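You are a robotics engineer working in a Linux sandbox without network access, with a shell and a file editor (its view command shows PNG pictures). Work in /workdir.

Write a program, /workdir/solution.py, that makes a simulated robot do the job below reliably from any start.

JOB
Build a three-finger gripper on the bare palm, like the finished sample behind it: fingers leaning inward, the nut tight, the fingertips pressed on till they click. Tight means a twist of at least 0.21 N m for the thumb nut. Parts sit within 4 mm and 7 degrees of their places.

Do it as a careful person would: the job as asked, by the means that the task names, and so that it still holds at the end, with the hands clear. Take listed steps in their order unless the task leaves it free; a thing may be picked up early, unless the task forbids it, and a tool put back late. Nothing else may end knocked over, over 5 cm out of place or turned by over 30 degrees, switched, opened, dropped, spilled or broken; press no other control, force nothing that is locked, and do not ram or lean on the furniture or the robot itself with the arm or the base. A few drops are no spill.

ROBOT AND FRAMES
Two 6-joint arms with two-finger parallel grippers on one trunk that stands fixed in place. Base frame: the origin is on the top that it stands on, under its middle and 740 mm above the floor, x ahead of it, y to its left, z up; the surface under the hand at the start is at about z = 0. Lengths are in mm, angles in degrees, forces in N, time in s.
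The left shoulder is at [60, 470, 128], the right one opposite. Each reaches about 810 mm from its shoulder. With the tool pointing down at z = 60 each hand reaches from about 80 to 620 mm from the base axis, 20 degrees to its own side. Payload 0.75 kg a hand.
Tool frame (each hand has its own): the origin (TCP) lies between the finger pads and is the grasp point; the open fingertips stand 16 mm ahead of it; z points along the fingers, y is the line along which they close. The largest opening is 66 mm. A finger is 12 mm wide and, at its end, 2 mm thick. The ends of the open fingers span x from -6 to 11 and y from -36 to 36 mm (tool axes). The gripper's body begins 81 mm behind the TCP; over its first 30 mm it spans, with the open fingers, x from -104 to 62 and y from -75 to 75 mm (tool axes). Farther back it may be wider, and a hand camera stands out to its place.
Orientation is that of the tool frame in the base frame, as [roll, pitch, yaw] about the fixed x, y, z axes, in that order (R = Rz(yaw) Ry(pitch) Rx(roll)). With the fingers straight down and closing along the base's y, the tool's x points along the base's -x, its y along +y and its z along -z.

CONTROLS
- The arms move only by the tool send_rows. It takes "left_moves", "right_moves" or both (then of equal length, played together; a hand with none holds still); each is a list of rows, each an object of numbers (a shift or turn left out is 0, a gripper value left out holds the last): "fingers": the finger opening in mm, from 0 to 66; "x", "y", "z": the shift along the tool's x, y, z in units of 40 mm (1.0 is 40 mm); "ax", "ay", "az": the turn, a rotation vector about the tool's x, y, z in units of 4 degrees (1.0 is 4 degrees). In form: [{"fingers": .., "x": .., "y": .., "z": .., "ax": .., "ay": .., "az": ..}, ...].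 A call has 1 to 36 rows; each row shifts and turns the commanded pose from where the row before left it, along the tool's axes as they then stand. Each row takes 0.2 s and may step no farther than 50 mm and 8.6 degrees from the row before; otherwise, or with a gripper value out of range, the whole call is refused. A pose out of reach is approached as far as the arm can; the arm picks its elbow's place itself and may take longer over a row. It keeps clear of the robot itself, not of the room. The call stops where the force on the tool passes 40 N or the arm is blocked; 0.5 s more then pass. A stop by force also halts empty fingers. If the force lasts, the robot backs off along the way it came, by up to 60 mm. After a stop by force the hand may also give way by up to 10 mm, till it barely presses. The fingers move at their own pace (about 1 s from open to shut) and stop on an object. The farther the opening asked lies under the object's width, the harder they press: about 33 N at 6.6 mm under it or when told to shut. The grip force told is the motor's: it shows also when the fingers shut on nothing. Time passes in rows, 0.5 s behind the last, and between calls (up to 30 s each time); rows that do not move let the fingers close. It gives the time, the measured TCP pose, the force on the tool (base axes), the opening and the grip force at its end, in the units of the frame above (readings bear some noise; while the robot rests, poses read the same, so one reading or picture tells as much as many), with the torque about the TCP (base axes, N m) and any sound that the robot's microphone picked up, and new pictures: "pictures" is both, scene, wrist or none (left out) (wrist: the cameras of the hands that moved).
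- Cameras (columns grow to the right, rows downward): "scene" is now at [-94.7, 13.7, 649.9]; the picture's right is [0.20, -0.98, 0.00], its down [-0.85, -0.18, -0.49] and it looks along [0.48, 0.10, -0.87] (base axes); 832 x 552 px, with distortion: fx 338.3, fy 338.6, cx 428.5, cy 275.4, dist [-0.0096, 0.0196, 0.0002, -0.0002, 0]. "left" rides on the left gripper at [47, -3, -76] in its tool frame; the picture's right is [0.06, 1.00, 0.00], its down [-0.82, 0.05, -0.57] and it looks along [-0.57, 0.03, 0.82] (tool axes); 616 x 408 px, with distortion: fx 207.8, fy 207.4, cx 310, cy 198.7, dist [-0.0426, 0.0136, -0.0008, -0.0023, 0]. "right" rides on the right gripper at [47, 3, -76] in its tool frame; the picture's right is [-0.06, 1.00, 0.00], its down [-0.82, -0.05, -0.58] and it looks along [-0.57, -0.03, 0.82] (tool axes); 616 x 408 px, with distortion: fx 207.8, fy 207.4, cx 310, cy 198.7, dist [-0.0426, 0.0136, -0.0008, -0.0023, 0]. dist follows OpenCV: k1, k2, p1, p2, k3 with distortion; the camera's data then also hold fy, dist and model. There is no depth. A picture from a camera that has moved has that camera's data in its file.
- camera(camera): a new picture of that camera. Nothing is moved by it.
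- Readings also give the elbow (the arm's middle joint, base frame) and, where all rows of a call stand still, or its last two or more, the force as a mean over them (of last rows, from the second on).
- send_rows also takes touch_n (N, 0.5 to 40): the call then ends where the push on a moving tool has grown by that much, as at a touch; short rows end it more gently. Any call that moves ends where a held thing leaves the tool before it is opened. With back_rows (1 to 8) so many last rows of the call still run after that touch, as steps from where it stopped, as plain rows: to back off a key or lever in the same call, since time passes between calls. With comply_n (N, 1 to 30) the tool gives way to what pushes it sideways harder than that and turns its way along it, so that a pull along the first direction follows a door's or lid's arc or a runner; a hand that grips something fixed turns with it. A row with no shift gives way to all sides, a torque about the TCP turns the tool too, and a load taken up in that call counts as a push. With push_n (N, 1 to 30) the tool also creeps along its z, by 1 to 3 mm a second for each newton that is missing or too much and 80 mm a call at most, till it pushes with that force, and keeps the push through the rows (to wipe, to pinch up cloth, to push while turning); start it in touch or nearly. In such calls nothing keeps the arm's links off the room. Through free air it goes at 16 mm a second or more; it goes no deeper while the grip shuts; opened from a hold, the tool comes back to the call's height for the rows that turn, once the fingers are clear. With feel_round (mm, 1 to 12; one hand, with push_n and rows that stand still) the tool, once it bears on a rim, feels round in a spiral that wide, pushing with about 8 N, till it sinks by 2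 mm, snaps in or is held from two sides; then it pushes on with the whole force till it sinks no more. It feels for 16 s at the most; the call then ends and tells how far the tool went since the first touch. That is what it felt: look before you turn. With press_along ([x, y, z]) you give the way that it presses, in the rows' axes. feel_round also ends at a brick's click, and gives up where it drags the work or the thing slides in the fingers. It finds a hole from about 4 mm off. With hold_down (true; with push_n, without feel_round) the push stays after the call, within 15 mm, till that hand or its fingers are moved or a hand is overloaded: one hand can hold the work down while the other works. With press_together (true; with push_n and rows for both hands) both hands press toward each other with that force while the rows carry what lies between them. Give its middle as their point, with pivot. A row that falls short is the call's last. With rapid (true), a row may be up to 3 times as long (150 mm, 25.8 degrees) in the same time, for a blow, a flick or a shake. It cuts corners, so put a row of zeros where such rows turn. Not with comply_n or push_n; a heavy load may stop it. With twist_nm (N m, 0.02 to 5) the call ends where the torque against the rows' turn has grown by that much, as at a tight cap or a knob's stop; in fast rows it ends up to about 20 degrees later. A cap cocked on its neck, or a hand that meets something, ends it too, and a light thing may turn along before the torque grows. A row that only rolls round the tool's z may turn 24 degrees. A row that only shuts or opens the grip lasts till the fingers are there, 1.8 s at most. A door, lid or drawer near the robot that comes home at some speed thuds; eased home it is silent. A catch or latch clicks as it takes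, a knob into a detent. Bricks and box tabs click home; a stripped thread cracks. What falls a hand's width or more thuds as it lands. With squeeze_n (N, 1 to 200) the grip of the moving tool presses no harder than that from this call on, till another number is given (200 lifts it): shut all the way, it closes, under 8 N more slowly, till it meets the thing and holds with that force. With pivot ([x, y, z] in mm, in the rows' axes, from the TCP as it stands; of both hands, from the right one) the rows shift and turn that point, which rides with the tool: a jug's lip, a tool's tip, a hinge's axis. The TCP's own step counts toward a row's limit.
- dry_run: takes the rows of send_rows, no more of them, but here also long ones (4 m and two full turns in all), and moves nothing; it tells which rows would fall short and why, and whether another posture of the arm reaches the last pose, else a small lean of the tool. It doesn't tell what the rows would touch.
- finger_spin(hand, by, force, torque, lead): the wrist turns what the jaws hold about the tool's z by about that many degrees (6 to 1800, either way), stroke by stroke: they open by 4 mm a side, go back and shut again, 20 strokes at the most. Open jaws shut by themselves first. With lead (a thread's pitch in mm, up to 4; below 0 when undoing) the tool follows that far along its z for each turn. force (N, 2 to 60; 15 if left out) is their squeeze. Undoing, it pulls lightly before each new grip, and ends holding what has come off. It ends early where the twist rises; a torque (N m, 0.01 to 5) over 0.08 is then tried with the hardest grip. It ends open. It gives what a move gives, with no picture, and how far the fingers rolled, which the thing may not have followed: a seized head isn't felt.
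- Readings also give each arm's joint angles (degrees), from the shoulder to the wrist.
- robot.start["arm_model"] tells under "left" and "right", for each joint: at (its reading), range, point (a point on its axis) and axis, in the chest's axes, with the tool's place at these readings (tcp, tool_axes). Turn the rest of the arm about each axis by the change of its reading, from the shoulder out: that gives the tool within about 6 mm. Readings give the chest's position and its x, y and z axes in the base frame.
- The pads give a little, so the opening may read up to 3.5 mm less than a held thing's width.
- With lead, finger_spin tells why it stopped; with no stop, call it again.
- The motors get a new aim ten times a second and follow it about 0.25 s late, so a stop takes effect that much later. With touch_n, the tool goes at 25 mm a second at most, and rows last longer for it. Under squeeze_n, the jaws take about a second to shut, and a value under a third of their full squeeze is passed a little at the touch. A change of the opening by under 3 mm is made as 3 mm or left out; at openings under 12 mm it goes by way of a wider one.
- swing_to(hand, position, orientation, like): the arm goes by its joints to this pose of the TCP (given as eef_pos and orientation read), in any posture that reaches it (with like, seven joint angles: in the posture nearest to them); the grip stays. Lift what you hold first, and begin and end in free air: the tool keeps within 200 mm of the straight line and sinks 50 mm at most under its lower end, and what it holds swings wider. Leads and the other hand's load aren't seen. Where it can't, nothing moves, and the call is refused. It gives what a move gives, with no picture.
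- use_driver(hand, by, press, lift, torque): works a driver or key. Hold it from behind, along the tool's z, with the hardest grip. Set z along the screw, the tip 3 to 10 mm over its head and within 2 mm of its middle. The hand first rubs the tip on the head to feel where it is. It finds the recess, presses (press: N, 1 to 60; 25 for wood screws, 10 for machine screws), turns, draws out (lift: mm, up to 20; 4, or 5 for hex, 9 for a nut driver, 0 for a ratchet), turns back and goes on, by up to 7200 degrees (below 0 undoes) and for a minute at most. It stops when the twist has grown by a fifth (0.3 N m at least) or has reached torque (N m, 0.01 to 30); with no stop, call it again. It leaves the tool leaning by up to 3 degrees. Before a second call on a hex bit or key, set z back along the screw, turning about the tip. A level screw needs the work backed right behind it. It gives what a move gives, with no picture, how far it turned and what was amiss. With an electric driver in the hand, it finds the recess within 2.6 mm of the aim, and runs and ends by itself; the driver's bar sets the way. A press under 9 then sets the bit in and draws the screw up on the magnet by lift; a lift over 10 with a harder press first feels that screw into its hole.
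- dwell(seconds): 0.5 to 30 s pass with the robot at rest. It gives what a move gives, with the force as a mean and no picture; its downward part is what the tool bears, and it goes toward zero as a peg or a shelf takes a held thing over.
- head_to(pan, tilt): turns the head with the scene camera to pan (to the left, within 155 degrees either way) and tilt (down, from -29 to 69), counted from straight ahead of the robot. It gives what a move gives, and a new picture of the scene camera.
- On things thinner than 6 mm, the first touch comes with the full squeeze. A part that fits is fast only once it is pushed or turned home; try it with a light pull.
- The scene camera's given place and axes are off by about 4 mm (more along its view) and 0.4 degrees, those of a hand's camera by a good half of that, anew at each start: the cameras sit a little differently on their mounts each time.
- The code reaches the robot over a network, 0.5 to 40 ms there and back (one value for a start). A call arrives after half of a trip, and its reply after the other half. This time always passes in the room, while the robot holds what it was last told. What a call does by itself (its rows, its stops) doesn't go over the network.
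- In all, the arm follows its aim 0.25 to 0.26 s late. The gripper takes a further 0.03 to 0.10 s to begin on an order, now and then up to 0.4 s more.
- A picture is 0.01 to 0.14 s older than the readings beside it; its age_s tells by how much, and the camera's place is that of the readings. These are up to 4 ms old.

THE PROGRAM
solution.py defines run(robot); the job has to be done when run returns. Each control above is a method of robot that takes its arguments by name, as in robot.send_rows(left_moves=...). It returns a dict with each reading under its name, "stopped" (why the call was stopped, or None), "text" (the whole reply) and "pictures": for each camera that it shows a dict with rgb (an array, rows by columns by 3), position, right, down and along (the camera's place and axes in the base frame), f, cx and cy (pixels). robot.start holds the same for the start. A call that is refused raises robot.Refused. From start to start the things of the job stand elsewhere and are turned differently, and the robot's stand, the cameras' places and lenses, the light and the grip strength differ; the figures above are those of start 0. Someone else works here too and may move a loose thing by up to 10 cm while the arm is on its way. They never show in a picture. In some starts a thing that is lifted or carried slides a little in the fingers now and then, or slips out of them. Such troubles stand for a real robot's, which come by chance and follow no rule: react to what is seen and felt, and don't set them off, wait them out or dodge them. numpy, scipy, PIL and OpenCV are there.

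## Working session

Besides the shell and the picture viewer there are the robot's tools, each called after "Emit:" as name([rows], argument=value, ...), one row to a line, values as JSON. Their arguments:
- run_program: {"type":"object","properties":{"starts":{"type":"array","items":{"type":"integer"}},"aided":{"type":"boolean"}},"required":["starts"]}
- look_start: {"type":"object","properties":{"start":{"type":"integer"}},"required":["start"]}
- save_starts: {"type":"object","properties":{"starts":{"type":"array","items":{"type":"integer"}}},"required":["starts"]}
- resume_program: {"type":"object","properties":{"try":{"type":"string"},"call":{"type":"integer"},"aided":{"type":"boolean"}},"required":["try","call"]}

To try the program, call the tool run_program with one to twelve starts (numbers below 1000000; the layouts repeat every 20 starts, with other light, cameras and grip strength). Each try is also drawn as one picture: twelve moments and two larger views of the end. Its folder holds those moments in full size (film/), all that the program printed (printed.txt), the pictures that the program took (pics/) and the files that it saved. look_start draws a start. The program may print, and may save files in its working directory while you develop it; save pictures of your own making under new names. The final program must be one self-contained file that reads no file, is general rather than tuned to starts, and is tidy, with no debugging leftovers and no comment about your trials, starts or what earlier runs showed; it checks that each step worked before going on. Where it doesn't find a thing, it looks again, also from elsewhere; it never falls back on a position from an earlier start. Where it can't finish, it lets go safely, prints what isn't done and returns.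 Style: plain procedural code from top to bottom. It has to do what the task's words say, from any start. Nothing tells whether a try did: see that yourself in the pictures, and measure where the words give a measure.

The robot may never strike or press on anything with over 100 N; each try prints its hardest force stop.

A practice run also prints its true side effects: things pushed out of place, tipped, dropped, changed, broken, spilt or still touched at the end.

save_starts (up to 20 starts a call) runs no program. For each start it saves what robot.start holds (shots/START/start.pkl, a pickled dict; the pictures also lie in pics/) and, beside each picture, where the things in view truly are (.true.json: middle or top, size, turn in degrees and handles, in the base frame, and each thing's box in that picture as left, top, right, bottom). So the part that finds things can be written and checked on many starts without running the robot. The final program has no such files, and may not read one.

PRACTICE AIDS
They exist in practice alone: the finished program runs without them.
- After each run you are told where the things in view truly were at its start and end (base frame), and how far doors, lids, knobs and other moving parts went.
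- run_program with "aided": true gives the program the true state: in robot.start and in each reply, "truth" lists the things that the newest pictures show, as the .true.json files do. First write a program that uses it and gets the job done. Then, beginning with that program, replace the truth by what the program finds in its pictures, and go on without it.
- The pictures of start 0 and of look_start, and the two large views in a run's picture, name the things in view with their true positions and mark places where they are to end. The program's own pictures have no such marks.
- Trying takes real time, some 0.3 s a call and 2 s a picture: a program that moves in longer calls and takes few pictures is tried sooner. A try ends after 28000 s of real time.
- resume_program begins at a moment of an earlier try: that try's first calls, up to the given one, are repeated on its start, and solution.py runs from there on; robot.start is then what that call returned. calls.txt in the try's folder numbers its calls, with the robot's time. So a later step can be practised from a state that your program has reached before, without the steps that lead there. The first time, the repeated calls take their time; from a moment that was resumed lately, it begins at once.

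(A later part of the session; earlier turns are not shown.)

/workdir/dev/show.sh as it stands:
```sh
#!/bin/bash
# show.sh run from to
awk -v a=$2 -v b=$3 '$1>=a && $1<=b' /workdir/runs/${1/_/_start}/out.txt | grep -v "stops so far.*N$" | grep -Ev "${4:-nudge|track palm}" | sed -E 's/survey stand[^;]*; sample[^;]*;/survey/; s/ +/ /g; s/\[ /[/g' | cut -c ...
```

```bash
cd /workdir && dev/show.sh 037_219 583 860 'nudge|track|seatfit|lower' 190 | head -150
```

```text
584 grip share 0.94 amt 34 change [0.81 -0.03 2.82] vs plan [1.05 0. 0.62 -0.34 2.15 0.01] open 20.1
584 mount
585 TROUBLE in TEST : drop tip [237. -13. 120.]
586 keys [('heard', 'thud')]
586 >> send_rows {} heard: thud
587 back_off
594 survey palm 347 110 0/0; plate* 347 110 0/0; knuckle* 322 152 120/0; knuckle* 396 110 0/0; holder 367 -130 117/1; finger* 323 68 -120/0; finger* 322 152 120/0; tip 184 -121 -0/0; tip 268
594 inspect
603 look_around
603 examine
606 TROUBLE in first_look : the tip is not where it was seen
606 back_off
612 survey palm 347 110 0/0; plate* 347 110 0/0; knuckle* 322 152 120/0; knuckle* 395 110 1/0; holder 367 -130 117/1; finger* 323 68 -120/1; finger* 322 152 120/0; tip 184 -121 -0/0; tip 268
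612 inspect
621 look_around
621 examine
624 TROUBLE in first_look : the tip is not where it was seen
624 back_off
629 survey palm 346 110 0/0; plate* 347 110 0/0; knuckle* 322 152 120/0; knuckle* 395 110 1/0; holder 367 -130 117/1; finger* 323 68 -120/1; finger* 322 152 120/0; tip 184 -121 -0/0; tip 268
629 inspect
638 look_around
638 examine
641 TROUBLE in first_look : the tip is not where it was seen
641 back_off
647 survey palm 347 110 0/0; plate* 347 110 0/0; knuckle* 322 152 120/0; knuckle* 395 111 1/0; holder 367 -130 117/1; finger* 323 68 -120/1; finger* 322 152 120/0; tip 184 -121 -0/0; tip 268
647 inspect
656 look_around
656 examine
659 TROUBLE in first_look : the tip is not where it was seen
659 back_off
664 survey palm 346 110 0/0; plate* 347 110 0/0; knuckle* 322 152 120/0; knuckle* 395 110 1/0; holder 367 -130 117/1; finger* 323 68 -120/1; finger* 322 152 120/0; tip 184 -121 -0/0; tip 268
664 inspect
673 look_around
673 examine
676 TROUBLE in first_look : the tip is not where it was seen
676 back_off
682 survey palm 346 110 0/0; plate* 347 110 0/0; knuckle* 322 152 120/0; knuckle* 395 110 1/0; holder 367 -130 117/1; finger* 323 68 -120/1; finger* 322 152 120/0; tip 184 -121 -0/0; tip 268
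682 inspect
691 look_around
691 examine
694 TROUBLE in first_look : the tip is not where it was seen
694 back_off
699 survey palm 346 110 0/0; plate* 346 110 0/0; knuckle* 322 152 120/0; knuckle* 395 110 1/0; holder 367 -130 117/1; finger* 323 68 -120/1; finger* 322 152 120/0; tip 184 -121 -0/0; tip 268
699 inspect
708 look_around
708 examine
711 TROUBLE in first_look : the tip is not where it was seen
711 back_off
716 survey palm 346 110 0/0; plate* 347 110 0/0; knuckle* 322 152 120/0; knuckle* 395 110 1/0; holder 367 -130 117/1; finger* 323 68 -120/1; finger* 322 152 120/0; tip 184 -121 -0/0; tip 268
716 inspect
725 look_around
725 examine
728 TROUBLE in first_look : the tip is not where it was seen
728 back_off
733 survey palm 346 110 0/0; plate* 347 110 0/0; knuckle* 322 152 120/0; knuckle* 395 110 1/0; holder 367 -130 117/1; finger* 323 68 -120/1; finger* 322 152 120/0; tip 184 -121 -0/0; tip 268
733 inspect
742 look_around
742 examine
745 TROUBLE in first_look : the tip is not where it was seen
745 back_off
751 survey palm 347 110 1/0; plate* 347 110 1/0; knuckle* 322 152 121/0; knuckle* 395 111 1/0; holder 367 -130 117/1; finger* 323 68 -119/1; finger* 322 152 120/0; tip 184 -121 -0/0; tip 268
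751 inspect
760 look_around
760 examine
763 TROUBLE in first_look : the tip is not where it was seen
763 back_off
768 survey palm 347 110 0/0; plate* 347 110 0/0; knuckle* 322 152 120/0; knuckle* 395 111 1/0; holder 367 -130 117/1; finger* 323 68 -120/1; finger* 322 152 120/0; tip 184 -121 -0/0; tip 268
768 inspect
777 look_around
777 examine
780 TROUBLE in first_look : the tip is not where it was seen
780 back_off
787 survey palm 347 110 0/0; plate* 347 110 0/0; knuckle* 322 152 120/0; knuckle* 395 110 1/0; holder 367 -130 117/1; finger* 323 68 -120/1; finger* 322 152 120/0; tip 184 -121 -0/0; tip 268
787 inspect
796 look_around
796 examine
799 TROUBLE in first_look : the tip is not where it was seen
799 back_off
804 survey palm 347 110 0/0; plate* 347 110 0/0; knuckle* 322 152 120/0; knuckle* 395 111 1/0; holder 367 -130 117/1; finger* 323 68 -120/1; finger* 322 152 120/0; tip 184 -121 -0/0; tip 268
804 inspect
813 look_around
813 examine
816 TROUBLE in first_look : the tip is not where it was seen
816 back_off
823 survey palm 346 110 0/0; plate* 347 110 0/0; knuckle* 322 152 120/0; knuckle* 395 111 1/0; holder 367 -130 117/1; finger* 323 68 -120/1; finger* 322 152 120/0; tip 184 -121 -0/0; tip 268
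823 inspect
832 look_around
832 examine
835 TROUBLE in first_look : the tip is not where it was seen
835 back_off
840 survey palm 346 110 0/0; plate* 347 110 0/0; knuckle* 322 152 120/0; knuckle* 395 110 1/0; holder 367 -130 117/1; finger* 323 68 -120/1; finger* 322 152 120/0; tip 184 -121 -0/0; tip 268
840 inspect
849 look_around
849 plan tip left pitch 15 w 22.0 cost 2.26 from [183.55 -120.5 -0. ] to [329.35 79.29 154.93] seat tilt 0>1 3.5s real 1833s
853 first tip share 0.44 [184. -119. 13.] tilt 0
853 pick
```

```bash
cd /workdir && grep -a "survey" runs/037_start219/out.txt | sed 's/.*tip 184/tip 184/' | cut -c1-200 | tail -22; ls runs/037_start219 | grep -E '^f(606|624|641|659|676|694|711|728)' ; ls runs/037_start219/pics | head -5; cat dev/pic.py | head -30; cat dev/lib.py
```

```text
  5 survey stand 628 278 -0/0; sample* 628 278 -0/0; palm 358 113 3/0; plate 355 318 0/0; knuckle 217 127 95/0; knuckle 452 264 -68/0; knuckle 121 269 141/0; nut 280 419 -0/0; holder 377 -127 117/0; f
tip 184 -121 -0/0; tip 268 -217 -0/0; knuckle 115 256 141/0
tip 184 -121 -0/0; tip 268 -217 -0/0; knuckle* 329 65 -117/0; nut 305 429 -0/0
tip 184 -121 -0/0; tip 268 -217 -0/0; knuckle* 328 66 -117/0; nut 308 429 -18/175
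tip 184 -121 -0/0; tip 268 -217 -0/0; knuckle* 328 66 -117/0; nut 306 369 0/0
tip 184 -121 -0/0; tip 268 -217 -0/0; knuckle* 324 68 -119/0; nut* 347 110 0/0
tip 184 -121 -0/0; tip 268 -217 -0/0; knuckle* 323 68 -120/0; nut* 347 110 0/0; finger* 396 110 -0/0; tip 391 -186 -0/0
tip 184 -121 -0/0; tip 268 -217 -0/0; knuckle* 323 68 -120/1; nut* 347 110 0/0; finger* 395 110 0/0; tip 365 -137 140/24
tip 184 -121 -0/0; tip 268 -217 -0/0; knuckle* 323 68 -120/1; nut* 347 110 0/0; finger* 395 111 0/0
tip 184 -121 -0/0; tip 268 -217 -0/0; knuckle* 323 68 -120/1; nut* 347 110 0/0; finger* 395 111 0/0; tip 385 -188 39/21
tip 184 -121 -0/0; tip 268 -217 -0/0; knuckle* 323 68 -120/1; nut* 347 110 0/0; finger* 395 110 0/0
tip 184 -121 -0/0; tip 268 -217 -0/0; knuckle* 323 68 -120/1; nut* 347 110 0/0; finger* 395 111 0/0; tip 365 -137 140/21
tip 184 -121 -0/0; tip 268 -217 -0/0; knuckle* 323 68 -120/1; nut* 346 110 0/0; finger* 395 110 0/0
tip 184 -121 -0/0; tip 268 -217 -0/0; knuckle* 323 68 -120/1; nut* 347 110 0/0; finger* 395 111 0/0; tip 690 -374 -160/90
tip 184 -121 -0/0; tip 268 -217 -0/0; knuckle* 323 68 -120/1; nut* 347 110 0/0; finger* 395 111 0/0
tip 184 -121 -0/0; tip 268 -217 -0/0; knuckle* 323 68 -120/1; nut* 347 110 1/0; finger* 396 111 0/0; tip 340 -89 101/23
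tip 184 -121 -0/0; tip 268 -217 -0/0; knuckle* 323 68 -120/1; nut* 347 110 0/0; finger* 395 111 0/0
tip 184 -121 -0/0; tip 268 -217 -0/0; knuckle* 323 68 -120/1; nut* 347 110 0/0; finger* 395 110 0/0; tip 693 -371 -162/90
tip 184 -121 -0/0; tip 268 -217 -0/0; knuckle* 323 68 -120/1; nut* 347 110 0/0; finger* 395 111 0/0
tip 184 -121 -0/0; tip 268 -217 -0/0; knuckle* 323 68 -120/1; nut* 347 110 0/0; finger* 395 111 0/0; tip 351 134 160/24
tip 184 -121 -0/0; tip 268 -217 -0/0; knuckle* 323 68 -120/1; nut* 346 110 0/0; finger* 395 111 0/0
f606_195_tip.jpg
f624_208_tip.jpg
f641_230_tip.jpg
f659_243_tip.jpg
f676_265_tip.jpg
f694_278_tip.jpg
f711_300_tip.jpg
f728_313_tip.jpg
000_left.json
000_left.png
000_right.json
000_right.png
000_scene.json
#!/usr/bin/env python3
"""pic.py run:call[:x0,y0,x1,y1] ... -> /tmp/m.png  (nearest picture at or before a tracer call; or run:fNNN[:name] for overlays)"""
import sys,glob,json,cv2,numpy as np,re,os
def pic_at(d,n):
    if isinstance(n,str) and n[0]=='p': return glob.glob(d+'/pics/%03d_*.png'%int(n[1:]))[0],int(n[1:])
    n=int(n)
    fs=sorted(glob.glob(d+'/pics/*.png'),key=lambda f:int(f.split('/')[-1].split('_')[0])); fs=[f for f in fs if not f.split('/')[-1].startswith('000')]
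    c=[int(l) for l in open(d+'/picmap.txt')][:len(fs)]
    i=max(j for j in range(len(fs)) if c[j]<=n); return fs[i],c[i]
def rundir(s): 
    a,b=s.split('_') if 'start' not in s else (s,None)
    return '/workdir/runs/'+(s if b is None else a+'_start'+b)
if __name__=='__main__':
    ims=[]
    for a in sys.argv[1:]:
        p=a.split(':'); d=rundir(p[0])
        if p[1][0]=='f':
            for f in sorted(glob.glob(d+'/'+p[1]+'*'+(p[2] if len(p)>2 else '')+'*.jpg')): ims.append(cv2.imread(f))
            continue
        f,c=pic_at(d,p[1]); im=cv2.imread(f); print(a,f.split('/')[-1],c)
        if len(p)>2: x0,y0,x1,y1=map(int,p[2].split(',')); im=im[y0:y1,x0:x1]
        elif 'scene' in f: im=im[40:400,170:700]
        ims.append((255*(im/255.)**0.7).astype(np.uint8)); 
        H=int(os.environ.get('H',300)); ims[-1]=cv2.resize(ims[-1],(int(im.shape[1]*H/im.shape[0]),H),interpolation=cv2.INTER_CUBIC if H>im.shape[0] else cv2.INTER_AREA)
        cv2.putText(ims[-1],'%s:%d'%(p[0][-3:],c),(4,16),0,0.5,(255,255,255),1)
    H=int(os.environ.get('H',300)); ims=[cv2.resize(i,(int(i.shape[1]*H/i.shape[0]),H),interpolation=cv2.INTER_AREA) for i in ims]
    rows=[[]]
    for i in ims:
        if sum(j.shape[1] for j in rows[-1])+i.shape[1]>1400: rows.append([])
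        rows[-1].append(i)
import json,glob,pickle,sys,time
from core import *
import mont
np.set_printoptions(suppress=True,precision=2,linewidth=200)
def picture(f):
    c=json.load(open(f[:-4]+'.json')); c['rgb']=cv2.imread(f)[...,::-1].copy(); return c
def view_of(f,hand=()):
    c=picture(f); return make_view(c,camera_pose(c),hand)
KIND={'gripper palm':'palm','clamp plate':'plate','knuckle':'knuckle','gripper finger':'finger','thumb nut':'nut','rubber fingertip':'tip','finger holder':'holder'}
def true_pose(t):
    k=KIND[t['name']];P=shift(*t['centre'])@turn('z',t['yaw'])
    m={'palm':(0,0,48),'plate':(0,0,11),'knuckle':(-8,0,19),'finger':(-3.5,0,49),'nut':(0,0,7.5),'tip':(0,0,13.5),'holder':(0,0,12)}[k]
    P=P@shift(*-np.array(m,float))
    if k=='palm':P=P@turn('z',90)
    return k,P
def draw(view,groups,others=(),scale=4,pad=12,gamma=0.75,box=None):
    U=[project(view,visible_edges(view,b,others)[:,:3]) for b in groups]
    A=np.vstack(U+[project(view,place(b[0][1],b[0][0].corners)) for b in groups])
    x0,y0=np.clip(A.min(0)-pad,0,view.size-20).astype(int);x1,y1=np.clip(A.max(0)+pad,20,view.size).astype(int)
    if box is not None:x0,y0,x1,y1=box
    if scale>50: scale=scale/max(x1-x0,y1-y0)
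    im=(255*(view.rgb[y0:y1,x0:x1,::-1]/255.)**gamma).astype(np.uint8)
    im=cv2.resize(im,None,fx=scale,fy=scale,interpolation=cv2.INTER_CUBIC)
    for u,col in zip(U,itertools.cycle([(0,0,255),(0,255,255),(255,0,255),(255,255,0)])):
        for p in u: cv2.circle(im,tuple(np.round(((p-[x0,y0]+0.5)*scale-0.5)*8).astype(int)),6 if scale<2.5 else 8,col,-1,cv2.LINE_AA,3)
    return im
def load_state(f):
    st=pickle.load(open(f,'rb'))
    cell = Record(robot=None, scene_error=st["scene_error"], **st["extra"])
    cell.things = [make_thing(k, p) for k, p, _ in st["things"]]
    for t, (_, _, on) in zip(cell.things, st["things"]): t.on = None if on is None else cell.things[on]
    cell.arms = {s: Record(robot=None, **a) for s, a in st["arms"].items()}
    for a in cell.arms.values(): a.held = None if a.held is None else cell.things[a.held]
    cell.palm = of_kind(cell, "palm")[0]
    return cell
def rundir(s): return '/workdir/runs/'+s.replace('_','_start')+'/'
def state_at(run,n):
    fs=sorted([f for f in glob.glob(rundir(run)+'state*.pkl') if int(f.split('state')[-1][:-4])<=n],key=lambda f:int(f.split('state')[-1][:-4]))
    st=pickle.load(open(fs[-1],'rb')); cell=load_state(fs[-1])
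    for t,f in zip(cell.things,st['fast']): t.fast=f
    for a in cell.arms.values(): a.failed=getattr(a,"failed",[])
    cell.refuted={k:[x for x in v if np.ndim(x)==1] for k,v in cell.refuted.items()}
    for k,v in {}.items():
        if not hasattr(cell,k): setattr(cell,k,v)
    return cell
def wrist_at(run,n,opening,close=True):
    """the cell (last checkpoint) and the hand's view at tracer call n"""
    cell=state_at(run,n); s=[s for s in pickle.load(open(rundir(run)+'sends.pkl','rb')) if s['n']<=n][-1]
    arm=cell.arms[s['side']]; eye=(links(arm,s['q1'])[2]@arm.nominal_mount)[:3,3]
    fs=[f for f in glob.glob(rundir(run)+'pics/*_%s.json'%arm.side) if n<=int(f.split('/')[-1][:3])<n*1.25+20]
    f=min(fs,key=lambda f:norm(json.load(open(f))['position']-eye)); c=picture(f[:-5]+'.png')
    arm.read=camera_pose(c)@inv(arm.nominal_mount); arm.q=joints(arm,arm.read); arm.opening=opening
    v=make_view(c,tool_pose(arm)@arm.mount,jaws_at(tool_pose(arm),opening))
    if close: v.colours['white']=v.colours['grey']
    return cell,arm,v
def sheet(ims,H=300,W=1400):
    ims=[cv2.resize(i,(int(i.shape[1]*H/i.shape[0]),H),interpolation=cv2.INTER_AREA) for i in ims]; rows=[[]]
    for i in ims:
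        if sum(j.shape[1] for j in rows[-1])+i.shape[1]>W: rows.append([])
        rows[-1].append(i)
    W=max(sum(j.shape[1] for j in r) for r in rows)
    cv2.imwrite('/tmp/m.png',np.vstack([np.pad(np.hstack(r),((0,0),(0,W-sum(j.shape[1] for j in r)),(0,0))) for r in rows]))
def label(im,s): cv2.putText(im,s,(4,16),0,0.5,(255,255,255),1); return im
def scene_at(run,n):
    cell=state_at(run,n); d=rundir(run)
    ns=[int(l.split()[0]) for l in open(d+'out.txt') if ' survey ' in l]
    fs=[f for f in sorted(glob.glob(d+'pics/*_scene.json')) if '000_' not in f and abs(json.load(open(f))['right'][0])<0.05]
    c=picture(fs[max(i for i,m in enumerate(ns) if m<=n)][:-5]+'.png')
    return cell,make_view(c,cell.scene_error@camera_pose(c))
def desc(kind,P): return '%s at %s z-axis %s'%(kind,place(P,SHAPES[kind].middle).round(),P[:3,2].round(2))
```

```bash
cd /workdir && H=330 python3 dev/pic.py 037_219:594 037_219:596 037_219:600 037_219:602 037_219:f606 037_219:f624 037_219:f641 037_219:f659; grep -a -E "^(60[3-6]|62[1-4]|63[89]|64[01]|65[6-9]|67[3-6]) " runs/037_start219/out.txt | cut -c1-170; python3 - <<'E'
import sys; sys.path.insert(0,'/workdir/dev')
import subprocess
print(open('/workdir/src/b_shapes.py').read()[-2600:])
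E
```

```text
037_219:594 646_scene.png 594
037_219:596 646_scene.png 594
037_219:600 651_left.png 599
037_219:602 654_left.png 602
603 look_around
603 examine
606  track tip share 0.27 amt 10 cover 0.00 [ 6.91  5.22 -0.31  0.62 -0.66  9.97]
606  TROUBLE in first_look : the tip is not where it was seen
606 back_off
621 look_around
621 examine
624  track tip share 0.32 amt 12 cover 0.00 [17.22  5.33  7.56  0.55 -2.33  3.25]
624  TROUBLE in first_look : the tip is not where it was seen
624 back_off
638 look_around
638 examine
641  track tip share 0.17 amt 9 cover 0.00 [-21.   -19.56   0.     0.    -0.02  15.  ]
641  TROUBLE in first_look : the tip is not where it was seen
641 back_off
656 look_around
656 examine
659  track tip share 0.41 amt 18 cover 0.16 [ 12.4  -11.59  -1.8    0.54  -0.08   9.42]
659  TROUBLE in first_look : the tip is not where it was seen
659 back_off
673 look_around
673 examine
676  track tip share 0.11 amt 6 cover 0.00 [29.55 25.33  0.01 -0.01  0.01  7.03]
676  TROUBLE in first_look : the tip is not where it was seen
676 back_off
s=sides)


SHAPES = {
    "palm": palm_shape(),
    "knuckle": knuckle_shape(),
    "finger": finger_shape(),
    "plate": make_shape([lathe((29, 0), (29, 5.4)), lathe((11.9, 5), (11.9, 22))],
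                        [ring(29, 5.4, 60), ring(11.9, 22, 28), ring(11.9, 5.4, 28), ring(4.6, 22, 16), ring(29, 0, 30)],
                        [(11.9, 5.4, 22, 0)], colour="white", sides=[(0, 0, 1), (16.6, 0, 17.1)], period=0),
    "nut": make_shape([lathe((14.8, 5), (14.8, 15)), lathe((8.3, 0), (8.3, 6))],
                      [ring(14.8, 15, 40), ring(14.8, 5, 40), ring(4.9, 15, 16), ring(8.3, 0, 24)],
                      [(14.8, 5, 15, 0), (8.3, 0, 5, 0)], [(-UP, ring(8.3, 5, 24)), (-UP, ring(4.9, 0, 16))],
                      colour="brass", sides=[(0, 0, 1), (1, 0, 0)], period=0),
    "tip": make_shape([lathe((11, 0), (11, 22), (9.6, 25.1), (6, 26.7))], [ring(11, 0.5, 40)], [(11, 0.5, 22, 0)],
                      [(-UP, ring(5, 0, 20))], [(11, 26.5, 4.6)], colour="black", sides=[(1, 0, 0), (0, 0, 1)], period=0),
    "holder": make_shape([block(-85, 85, 28, 0, 24)], [prism_edges(block(-85, 85, 28, 0, 24), 6)], spacing=8,
                         colour="laden", period=180),
    "stand": make_shape([block(-88, 88, 88, 0, 40)], [prism_edges(block(-88, 88, 88, 0, 40), 8)], spacing=12,
                        colour="wood", period=0),
    "sample": make_shape([lathe((54, 40), (54, 78)), lathe((71, 78), (71, 100), (52, 228))], spacing=10),
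    "base": make_shape([lathe((118, 0), (118, 20)), lathe((72, 0), (72, 160)), block(-290, 0, 62, 0, 70)], spacing=20),
    "mast": make_shape([lathe((55, 0), (55, 48)), block(-42, 42, 38, 48, 108),
                        place(shift(z=90) @ turn("y", -24), block(-24, 24, 22, 0, 520))], spacing=12),
}

# One jaw, with y counted outward from its gripping face; its mirror image; and the rest of the hand.
JAW = np.array([[x, y, z] for z, xs, ys in ((16.5, (-1.6, 8.2), (0, 2.2)), (-14, (-12.5, 14.5), (1.5, 15)),
                                            (-44, (-25, 28), (4, 27)), (-81, (-24, 26), (6, 27)))
                for x in xs for y in ys], float)
JAW_EDGES = np.vstack([line((8.2, 0, 16), (-1.6, 0, 16), 1.5), line((-2.5, 0.25, 13.5), (-19, 4.8, -32), 2),
                       line((8.5, 2.8, 14.5), (13.7, 13.8, -11.3), 2)])
JAWS = {side: make_shape([JAW * [1, side, 1]], [JAW_EDGES * [1, side, 1, 1, side, 1]], spacing=8) for side in (1, -1)}
HAND = make_shape([block(-30, 30, 78, -125, -81), block(-106, 0, 26, -135, -81), block(20, 64, 12, -95, -64),
                   block(-35, 35, 35, -225, -110)], spacing=15)
```

View /tmp/m.png

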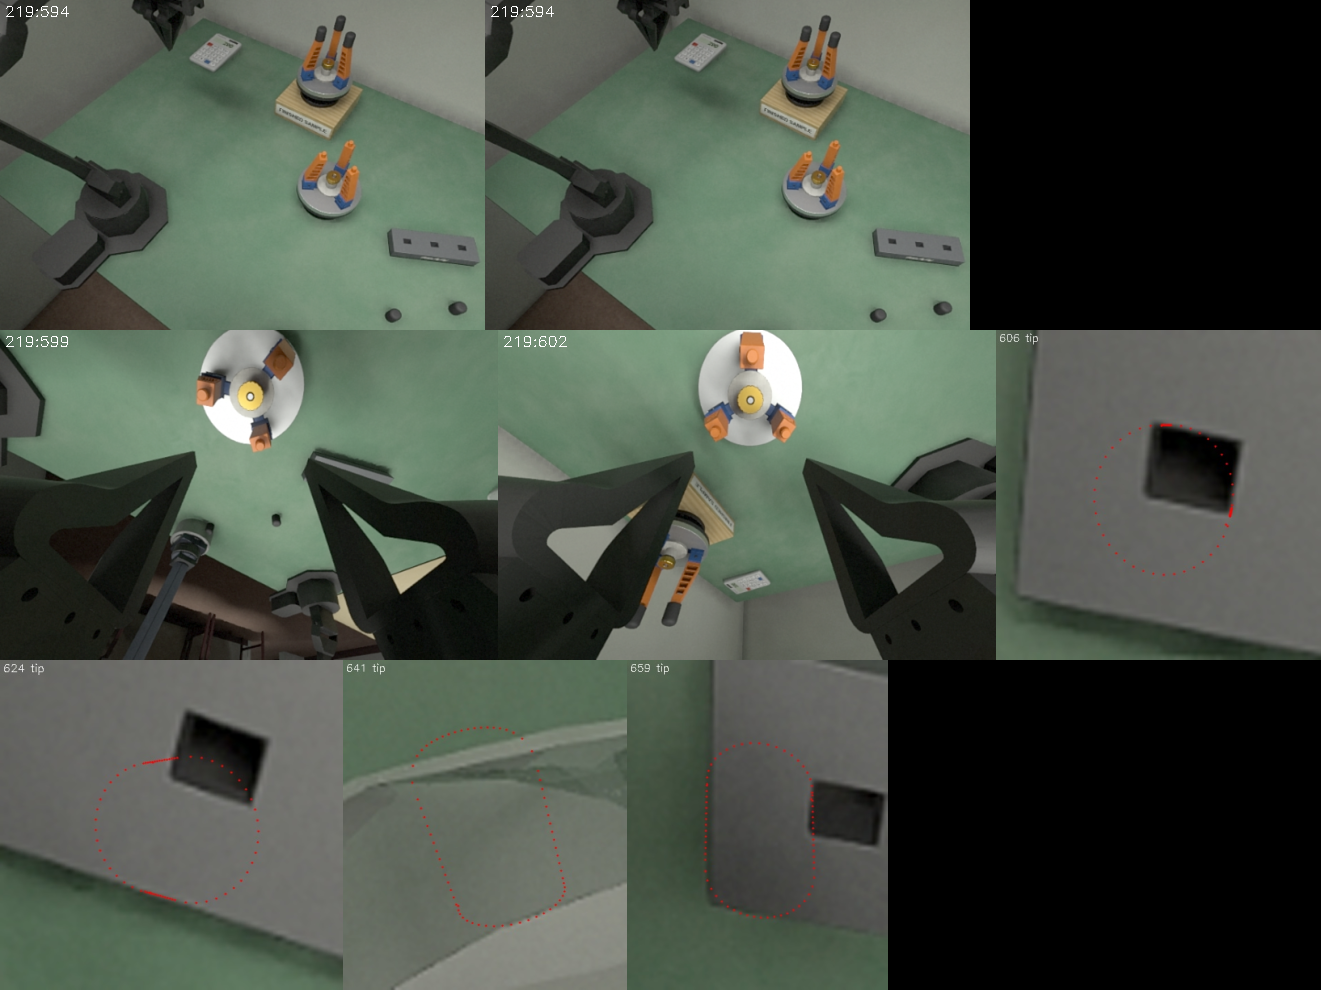

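```bash
cd /workdir && dev/show.sh 037_219 218 252 'seatfit|lower' 230 | head -50; grep -a -n "stopped" runs/037_start218/out.txt | cut -c1-260; grep -a -B8 -A2 "falls short" runs/037_start220/out.txt | cut -c1-330 | head -50
```

```text
218 look_around
218 plan nut left pitch 0 w 29.6 cost 1.22 from [304.86 429.03 -0. ] to [349.41 108.99 80.04] seat tilt 0>0 2.3s real 399s
221 track nut share 0.59 amt 45 cover 0.80 [2.47 0.07 -0.02 -0.02 0.12 -0. ]
221 first nut share 0.75 [308. 429. 7.] tilt 180
221 TROUBLE in approach : replan
221 plan nut left pitch 165 w 29.6 cost 66.75 from [308.16 428.64 14.83] to [138.71 38.71 22.02] RELAY tilt 180>105 5.7s real 414s
224 track nut share 0.89 amt 84 cover 0.87 [0.02 0.11 -4.19 3.68 -1.48 10.09]
224 first nut share 0.56 [308. 429. 8.] tilt 174
224 pick
226 track nut share 0.79 amt 81 cover 0.87 [0.2 0.28 -3.72 -0.57 0.44 -0.02]
228 nudge [-2.46 3.11 -6.54] -> [-0.21 0.41 0.63 -0.04 -0.38 -0.07] F [0.7 -1. 3. ]
229 nudge [-1.39 1.26 -4.16] -> [-1.36 1.25 -3.66 0.12 0.19 0.03] F [1.9 -2.4 23.6]
230 nudge [-1.36 1.25 -3.66] -> [-1.12 0.99 -3.27 0.48 0.72 0.07] F [1.5 -1.9 35.1]
231 nudge [-1.12 0.99 -3.27] -> [-1.13 0.99 -3.15 0.5 0.82 0.07] F [0.2 -3.1 39.2]
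232 >> send_rows {} stopped in row 1 (left hand): the force on the tool passed its limit at 40 N (the readings are from after the stop); the commanded pose is now the measured one
232 TROUBLE in seize : the left arm stopped in row 1 (left hand): the force on the tool passed its limit at 40 N (the readings are from after the stop); the commanded pose is now the measured one
232 back_off
237 survey palm 349 109 3/0; plate* 350 109 3/0; knuckle* 323 149 123/0; knuckle* 398 112 3/0; holder 369 -132 117/0; finger* 395 -181 -63/0; finger* 370 -132 -63/0; finger* 345 -83 -63/0; tip 201 -35 -0/0; tip 184 -121 -0/0; tip 
237 inspect
240 track palm share 0.87 amt 370 cover 0.75 [0.71 -0.16 -0.23 0.4 -0.1 0.19]
242 track palm share 0.84 amt 368 cover 0.74 [-0. -0.39 1.04 -0.32 -0.24 -0.03]
245 track palm share 0.92 amt 377 cover 0.76 [-0.46 0.6 -0.78 0.05 0.13 0.15]
246 look_around
246 TROUBLE in plan : nothing
246 shove
251 TROUBLE in shove : the nut had to be pushed clear
251 back_off
202:209     >> send_rows {} stopped in row 1 (left hand): the force on the tool passed its limit at 40 N (the readings are from after the stop); the commanded pose is now the measured one
203:209  TROUBLE in seize : the left arm stopped in row 1 (left hand): the force on the tool passed its limit at 40 N (the readings are from after the stop); the commanded pose is now the measured one
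235:238     >> send_rows {} stopped in row 1 (left hand): the force on the tool passed its limit at 40 N (the readings are from after the stop); the commanded pose is now the measured one
236:238  TROUBLE in seize : the left arm stopped in row 1 (left hand): the force on the tool passed its limit at 40 N (the readings are from after the stop); the commanded pose is now the measured one
269:267     >> send_rows {} stopped in row 1 (left hand): the force on the tool passed its limit at 40 N (the readings are from after the stop); the commanded pose is now the measured one
270:267  TROUBLE in seize : the left arm stopped in row 1 (left hand): the force on the tool passed its limit at 40 N (the readings are from after the stop); the commanded pose is now the measured one
112  lower -1.5 at [-0.1   0.5   0.63] rot [ 0.01  0.01 -0.3 ] F [-1.8  6.8  2.6]
113  lower -4 at [ 0.15 -0.25  0.64] rot [-0.07  0.07 -0.29] F [-2.6  9.2  6.2]
114  let_go
117   track palm share 0.88 amt 142 cover 0.88 [-0.01  0.26  0.27  0.04 -0.01  0.04]
117   seatfit knuckle share 0.85 cover 0.77 [-0.29 -0.23  0.44 -1.02 -0.24  0.33] True
117  SEATED knuckle None
117 plan knuckle right pitch -45 w 24.2 cost 11.33 from [230.04  31.27  11.77] to [322.53 -45.25  47.05] seat tilt 90>0 3.5s real 262s
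120     >> send_rows {} right hand out of reach, approached as far as the arm can: row 36 (row 36: the arm would meet the robot's body; short by 24.0 mm and 0.0 degrees)
120  TROUBLE in send : the right arm falls short of its aim
120 back_off
125 survey stand 620 124 0/0; sample* 620 124 0/0; palm 278 -64 22/0; plate 205 264 0/0; knuckle* 239 -34 143/0; knuckle* 271 -112 -97/0; nut 346 185 -0/0; holder 473 -283 113/0; finger* 495 -333 -67/0; finger* 473 -283 -67/0; finger* 451 -232 -67/0; tip 188 -229 -0/0; tip 328 -201 -0/0; tip 317 -298 -0/0; knuckle 230 31 86/90
--
133  seatfit knuckle share 0.96 cover 0.86 [-0.16  0.34  0.5  -0.38 -0.13  1.05] True
133  seatfit knuckle share 0.94 cover 0.88 [-0.06  0.12  0.04 -0.51  0.08 -0.93] True
133  seatfit knuckle share 0.97 cover 0.96 [-0.17 -0.03 -1.01 -0.75 -0.2  -0.52] True
133  seatfit knuckle share 0.96 cover 0.90 [ 0.01 -0.09 -0.11 -0.12  0.05 -0.71] True
133  seatfit knuckle share 0.96 cover 0.90 [ 0.14  0.18 -0.1   0.36 -0.17  0.36] True
134 look_around
134 plan knuckle right pitch -45 w 24.2 cost 11.46 from [230.04  31.27  11.77] to [321.85 -45.53  45.74] seat tilt 90>0 5.6s real 314s
136     >> send_rows {} right hand out of reach, approached as far as the arm can: row 36 (row 36: the arm would meet the robot's body; short by 24.0 mm and 0.0 degrees)
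136  TROUBLE in send : the right arm falls short of its aim
136 back_off
141 survey stand 620 124 0/0; sample* 620 124 0/0; palm 277 -64 22/0; plate 205 264 0/0; knuckle* 239 -34 143/0; knuckle* 271 -112 -98/0; nut 346 185 -0/0; holder 473 -283 113/0; finger* 495 -333 -67/0; finger* 473 -283 -67/0; finger* 451 -232 -67/0; tip 188 -229 -0/0; tip 328 -201 -0/0; tip 317 -298 -0/0; knuckle 230 31 86/90
```

```bash
cd /workdir && grep -a -B9 "TROUBLE in seize : the left arm stopped" runs/037_start218/out.txt | cut -c1-170; python3 - <<'E'
import glob,re,numpy as np
rows=[]
for f in glob.glob('/workdir/runs/03[3-7]_start*/out.txt'):
    cur=None;kind=None
    for l in open(f,errors='ignore'):
        w=l.split()
        if len(w)<2: continue
        if w[1]=='plan': kind=w[2]
        if w[1]=='pick': cur=[]; continue
        if cur is not None and w[1]=='nudge':
            F=np.array(l.split('F [')[1].strip(' ]\n').split(),float); m=np.array(l.split('-> [')[1].split(']')[0].split(),float); cur.append((F,m))
        elif cur and w[1] in('grip','TROUBLE','seized','>>'):
            if len(cur)>1: rows.append((kind,cur[0][0][2],max(c[0][2] for c in cur[1:]),cur[-1][1][2],len(cur),f.split('/')[-2],w[0]))
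            cur=None
d=np.array([r[2]-r[1] for r in rows]); print(len(rows),np.percentile(d,[1,10,50,90,95,99]).round(1), np.percentile([r[2] for r in rows],[1,10,50,90,95,99]).round(1))
for r in sorted(rows,key=lambda r:r[1]-r[2])[:25]: print(r)
E
```

```text
201  track nut share 0.94 amt 101 cover 0.87 [  0.75   2.14  -2.05  -4.1   -0.77 -10.19]
201  first nut share 0.87 [351. 138.   8.] tilt 176
201 pick
203  track nut share 0.87 amt 88 cover 0.86 [-0.12 -0.31 -1.42 -0.24  0.15  0.03]
205  nudge [ 0.05 -2.68 -1.21] -> [ 1.36  0.03  1.29 -0.19 -0.24 -0.  ] F [ 1.2 -0.2  1.4]
206  nudge [ 0.28 -1.08 -3.47] -> [ 0.05 -0.84 -2.98  0.02 -0.22 -0.26] F [ 0.9  4.8 18.9]
207  nudge [ 0.05 -0.84 -2.98] -> [ 0.02 -0.72 -3.06  0.21  0.01 -0.36] F [-0.8  6.7 23.1]
208  nudge [ 0.02 -0.72 -3.06] -> [ 0.01 -0.73 -3.04  0.16  0.1  -0.36] F [-2.3  9.4 27.2]
209     >> send_rows {} stopped in row 1 (left hand): the force on the tool passed its limit at 40 N (the readings are from after the stop); the commanded pose is now the
209  TROUBLE in seize : the left arm stopped in row 1 (left hand): the force on the tool passed its limit at 40 N (the readings are from after the stop); the commanded po
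--
230  track nut share 0.90 amt 96 cover 0.86 [ 0.52  2.29 -2.59 -4.09 -1.68  9.8 ]
230  first nut share 0.78 [349. 140.   8.] tilt 175
230 pick
232  track nut share 0.84 amt 83 cover 0.86 [ 0.05 -0.27 -1.64 -0.15  0.2  -0.25]
234  nudge [-0.86 -2.55 -2.72] -> [ 1.18 -0.6   1.77 -0.3  -0.47 -0.09] F [1.5 0.5 7.7]
235  nudge [ 0.56 -2.02 -2.98] -> [ 0.37 -1.62 -2.99 -0.18 -0.32  0.25] F [-0.4  6.2 16.2]
236  nudge [ 0.37 -1.62 -2.99] -> [ 0.08 -1.51 -3.15  0.16  0.27  0.04] F [-4.7 12.  25.2]
237  nudge [ 0.08 -1.51 -3.15] -> [-0.02 -1.41 -3.25  0.16  0.27  0.04] F [-9.6 17.9 24.8]
238     >> send_rows {} stopped in row 1 (left hand): the force on the tool passed its limit at 40 N (the readings are from after the stop); the commanded pose is now the
238  TROUBLE in seize : the left arm stopped in row 1 (left hand): the force on the tool passed its limit at 40 N (the readings are from after the stop); the commanded po
--
259  track nut share 0.86 amt 90 cover 0.86 [  1.38   1.92  -2.45  -2.61  -3.22 -10.7 ]
259  first nut share 0.80 [348. 141.   8.] tilt 175
259 pick
261  track nut share 0.82 amt 83 cover 0.86 [-0.47 -0.25 -1.77 -0.33  0.84 -0.12]
263  nudge [-0.37 -2.96 -6.27] -> [ 1.41 -1.78  1.24 -0.4  -0.2  -0.03] F [-1.9  5.2  6.8]
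264  nudge [ 0.56 -2.84 -3.57] -> [ 0.25 -2.41 -3.68 -0.26 -0.23 -0.16] F [-5.   8.6 11.7]
265  nudge [ 0.25 -2.41 -3.68] -> [-0.93 -0.85 -3.49  0.15  0.02 -0.49] F [-7.4 13.6 24. ]
266  nudge [-0.93 -0.85 -3.49] -> [-1.13  0.04 -3.8   0.4   0.17  0.04] F [-7.7 14.8 24. ]
267     >> send_rows {} stopped in row 1 (left hand): the force on the tool passed its limit at 40 N (the readings are from after the stop); the commanded pose is now the
267  TROUBLE in seize : the left arm stopped in row 1 (left hand): the force on the tool passed its limit at 40 N (the readings are from after the stop); the commanded po
449 [-1.7 -1.   0.2  3.   8.  19.2] [-1.2  0.5  1.6  4.6  9.4 24.6]
('nut', np.float64(3.0), np.float64(39.2), np.float64(-3.15), 4, '037_start219', '232')
('nut', np.float64(1.4), np.float64(33.9), np.float64(-2.49), 4, '037_start219', '281')
('nut', np.float64(1.4), np.float64(27.2), np.float64(-3.04), 4, '037_start218', '209')
('tip', np.float64(9.3), np.float64(30.6), np.float64(2.99), 4, '036_start214', '647')
('tip', np.float64(-0.4), np.float64(19.6), np.float64(2.33), 4, '036_start214', '671')
('nut', np.float64(-0.4), np.float64(17.9), np.float64(-0.5), 2, '036_start207', '232')
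('nut', np.float64(7.7), np.float64(25.2), np.float64(-3.25), 4, '037_start218', '238')
('nut', np.float64(6.8), np.float64(24.0), np.float64(-3.8), 4, '037_start218', '267')
('nut', np.float64(2.1), np.float64(19.1), np.float64(0.31), 4, '037_start224', '192')
('tip', np.float64(1.3), np.float64(18.2), np.float64(-3.09), 4, '033_start196', '718')
('nut', np.float64(0.5), np.float64(17.1), np.float64(2.12), 4, '037_start220', '225')
('knuckle', np.float64(1.7), np.float64(16.9), np.float64(1.11), 2, '036_start207', '118')
('nut', np.float64(-0.6), np.float64(14.5), np.float64(-0.09), 2, '037_start235', '205')
('finger', np.float64(1.6), np.float64(16.4), np.float64(0.59), 4, '036_start210', '359')
('nut', np.float64(1.3), np.float64(15.2), np.float64(-0.01), 2, '033_start195', '155')
('nut', np.float64(1.5), np.float64(15.0), np.float64(-3.06), 4, '036_start207', '257')
('nut', np.float64(1.6), np.float64(14.9), np.float64(0.14), 2, '037_start235', '176')
('nut', np.float64(0.5), np.float64(13.0), np.float64(-0.41), 2, '037_start217', '227')
('tip', np.float64(1.1), np.float64(12.9), np.float64(0.7), 4, '033_start202', '471')
('tip', np.float64(1.1), np.float64(12.2), np.float64(0.26), 4, '037_start234', '692')
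('nut', np.float64(3.7), np.float64(14.4), np.float64(-0.18), 3, '037_start223', '245')
('tip', np.float64(0.5), np.float64(10.1), np.float64(1.56), 4, '037_start234', '517')
('nut', np.float64(1.8), np.float64(10.0), np.float64(-1.71), 2, '037_start218', '296')
('nut', np.float64(0.9), np.float64(8.6), np.float64(1.22), 3, '037_start220', '254')
('nut', np.float64(1.1), np.float64(8.4), np.float64(-2.42), 2, '036_start208', '278')
```

```bash
cd /workdir && cat src/f_paths.py; dev/show.sh 037_220 141 175 'seatfit|lower|track' 230 | head -30
```

```text
# ---------------------------------------------------------------- keeping clear

def jaws_at(tool, opening):
    return [(jaw, tool @ shift(y=side * opening / 2)) for side, jaw in JAWS.items()]


def cloud_of(bodies):
    return np.vstack([place(pose, shape.skin) for shape, pose in bodies])


def gap(bodies, cloud):
    """The least distance from these bodies to the points, as far as it is under 40 mm."""
    least = 40.0
    for shape, pose in bodies:
        near = place(inv(pose), cloud[norm(cloud - place(pose, shape.middle), axis=1) < shape.radius + least])
        for faces in shape.planes if len(near) else ():
            least = min(least, (near @ faces[:, :3].T + faces[:, 3]).max(1).min())
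    return least


def lowest(bodies):
    return min(place(pose, shape.corners)[:, 2].min() for shape, pose in bodies)


def room_at_base(arm, q):
    """The robot keeps the jaws, taken as wide open and by its own readings, out of a drum round the arm's base."""
    points = cloud_of(jaws_at(links(arm, q - arm.bias)[2], 66))
    return np.maximum(norm(points[:, :2] - arm.shoulder[:2], axis=1) - 118, points[:, 2] - 95).min()


def clearance(arm, q, opening, cloud, load=()):
    """How near the arm comes to the table, its base or the points. The load is bodies in the tool's frame."""
    elbow, wrist, tool = links(arm, q)
    bodies = [(HAND, tool)] + jaws_at(tool, opening) + moved(load, tool)
    forearm = wrist - elbow
    high = cloud[cloud[:, 2] > min(elbow[2], wrist[2]) - 90]
    along = np.clip((high - elbow) @ forearm / (forearm @ forearm), 0, 1)
    beside = norm(high - elbow - along[:, None] * forearm, axis=1).min(initial=100) - 42
    return min(gap(bodies, cloud), lowest(bodies), beside, room_at_base(arm, q))


def held_parts(cell):
    return [arm.held for arm in cell.arms.values() if arm.held]


def all_but(cell, things):
    """The bodies on the table besides these."""
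    return bodies_of(without(cell.things, things + held_parts(cell)))


def raised(arm, q, height):
    """Joint angles that hold the tool that much higher: straight above if the arm reaches there."""
    tool = shift(z=height) @ links(arm, q)[2]
    if room_in_joints(arm, tool) > 5:
        return joints(arm, tool)
    return q + [0, -height / 8, 0, 0, np.clip(height / 8, 0, max(0, arm.high[4] - 6 - q[4])) * (abs(q[3]) < 30), 0]


def travel(cell, arm, goal, unseen=()):
    """Takes the tool to the goal by the lowest way that is clear of the known things and of the unseen bodies."""
    other = cell.arms["left" if arm.side == "right" else "right"]
    cloud = cloud_of(all_but(cell, []) + [*unseen, (HAND, tool_pose(other))] + jaws_at(tool_pose(other), other.opening))
    load = [(arm.held.shape, arm.grip)] if arm.held else []
    start, end, first = arm.q + arm.bias, joints(arm, goal), tool_pose(arm)[:3, 3]
    room_at_start, room_at_end = (clearance(arm, q, arm.opening, cloud, load) - 3 for q in (start, end))

    def margin(way):
        """By how much the way falls short of the room that it should have; infinitely where it nearly touches."""
        least = 0.0
        for a, b in zip([start] + way, way):
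            for t in np.linspace(0, 1, int(norm((b - a) * [8, 9, 6, 4, 4, 2]) / 18) + 2):
                q = a + t * (b - a)
                room, spot = clearance(arm, q, arm.opening, cloud, load), links(arm, q)[2][:3, 3]
                if room < min(room_at_start + norm(spot - first) / 15, room_at_end + norm(spot - goal[:3, 3]) / 15, 4):
                    return -np.inf
                least = min(least, room - min(room_at_start + 1.5 * norm(q - start), room_at_end + 1.5 * norm(q - end), 25))
        return least

    drawn_in = [np.r_[q[0], -5, 95, 0, 85, q[5]] for q in (start, end)]
    ways = [[end]] + [[raised(arm, start, up), raised(arm, end, down), end]
                      for up, down in ((30, 30), (70, 30), (30, 70), (70, 70), (130, 70), (70, 130), (130, 130), (200, 200))]
    ways += [[raised(arm, start, up), *drawn_in, raised(arm, end, up), end] for up in (40, 120)]
    margins = []
    for way in ways:
        margins.append(margin(way))
        if margins[-1] > -2:
            break
    if max(margins) == -np.inf:
        raise Trouble(f"the {arm.side} arm has no clear way")
    move_joints(arm, ways[int(np.argmax(margins))])


def park(cell, arm):
    """Takes the arm out of the scene camera's view of the table and out of the other arm's way.

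    It hardly sags there, so if it seems to, the count of its command has gone wrong and is begun anew.
    """
    goal = shift(300, arm.shoulder[1], 280) @ DOWN
    if norm(miss_of(arm, goal, np.zeros(3))) > 40:
        travel(cell, arm, goal)
        if abs(sag_of(arm)).max() > 3:
            arm.aim = links(arm, arm.q + arm.slack)[2]


def clear_for(cell, arm):
    for other in without(cell.arms.values(), [arm]):
        park(cell, other)
141 survey palm 277 -64 22/0; plate 205 264 0/0; knuckle* 239 -34 143/0; knuckle* 271 -112 -98/0; nut 346 185 -0/0; holder 473 -283 113/0; finger* 495 -333 -67/0; finger* 473 -283 -67/0; finger* 451 -232 -67/0; tip 188 -229 -0/0; 
141 inspect
150 look_around
150 plan knuckle right pitch -45 w 24.2 cost 11.44 from [230.04 31.27 11.77] to [322.12 -45.76 46.01] seat tilt 90>0 4.8s real 366s
154 first knuckle share 0.86 [210. 24. 15.] tilt 90
154 TROUBLE in approach : replan
154 plan knuckle right pitch -60 w 24.2 cost 11.97 from [229.29 31.41 15.3 ] to [322.12 -45.76 46.01] seat tilt 90>0 5.2s real 388s
157 first knuckle share 0.75 [211. 24. 15.] tilt 90
157 pick
161 nudge [1.81 0.84 -4.52] -> [-1.64 0.36 2.56 0.36 -0.14 0.24] F [-1.5 -1.5 1.4]
162 nudge [0.88 0.25 -1.75] -> [0.33 -0.93 -0.44 -0.23 0.02 0.29] F [-0.1 1.5 1.2]
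165 grip share 0.76 amt 66 change [-0.31 -0.91 0. ] vs plan [-0.43 0. -0.34 0.26 0.01 -0.35] open 23.4
165 mount
167 line_up
168 grip share 0.94 amt 82 change [-0.08 0.19 0.17] vs plan [-0.51 0. -0.15 0.43 0.19 -0.54] open 23.4
172 grip share 0.92 amt 81 change [0.03 -0.08 -0.06] vs plan [-0.48 0.02 -0.24 0.57 0.13 -0.68] open 23.4
```

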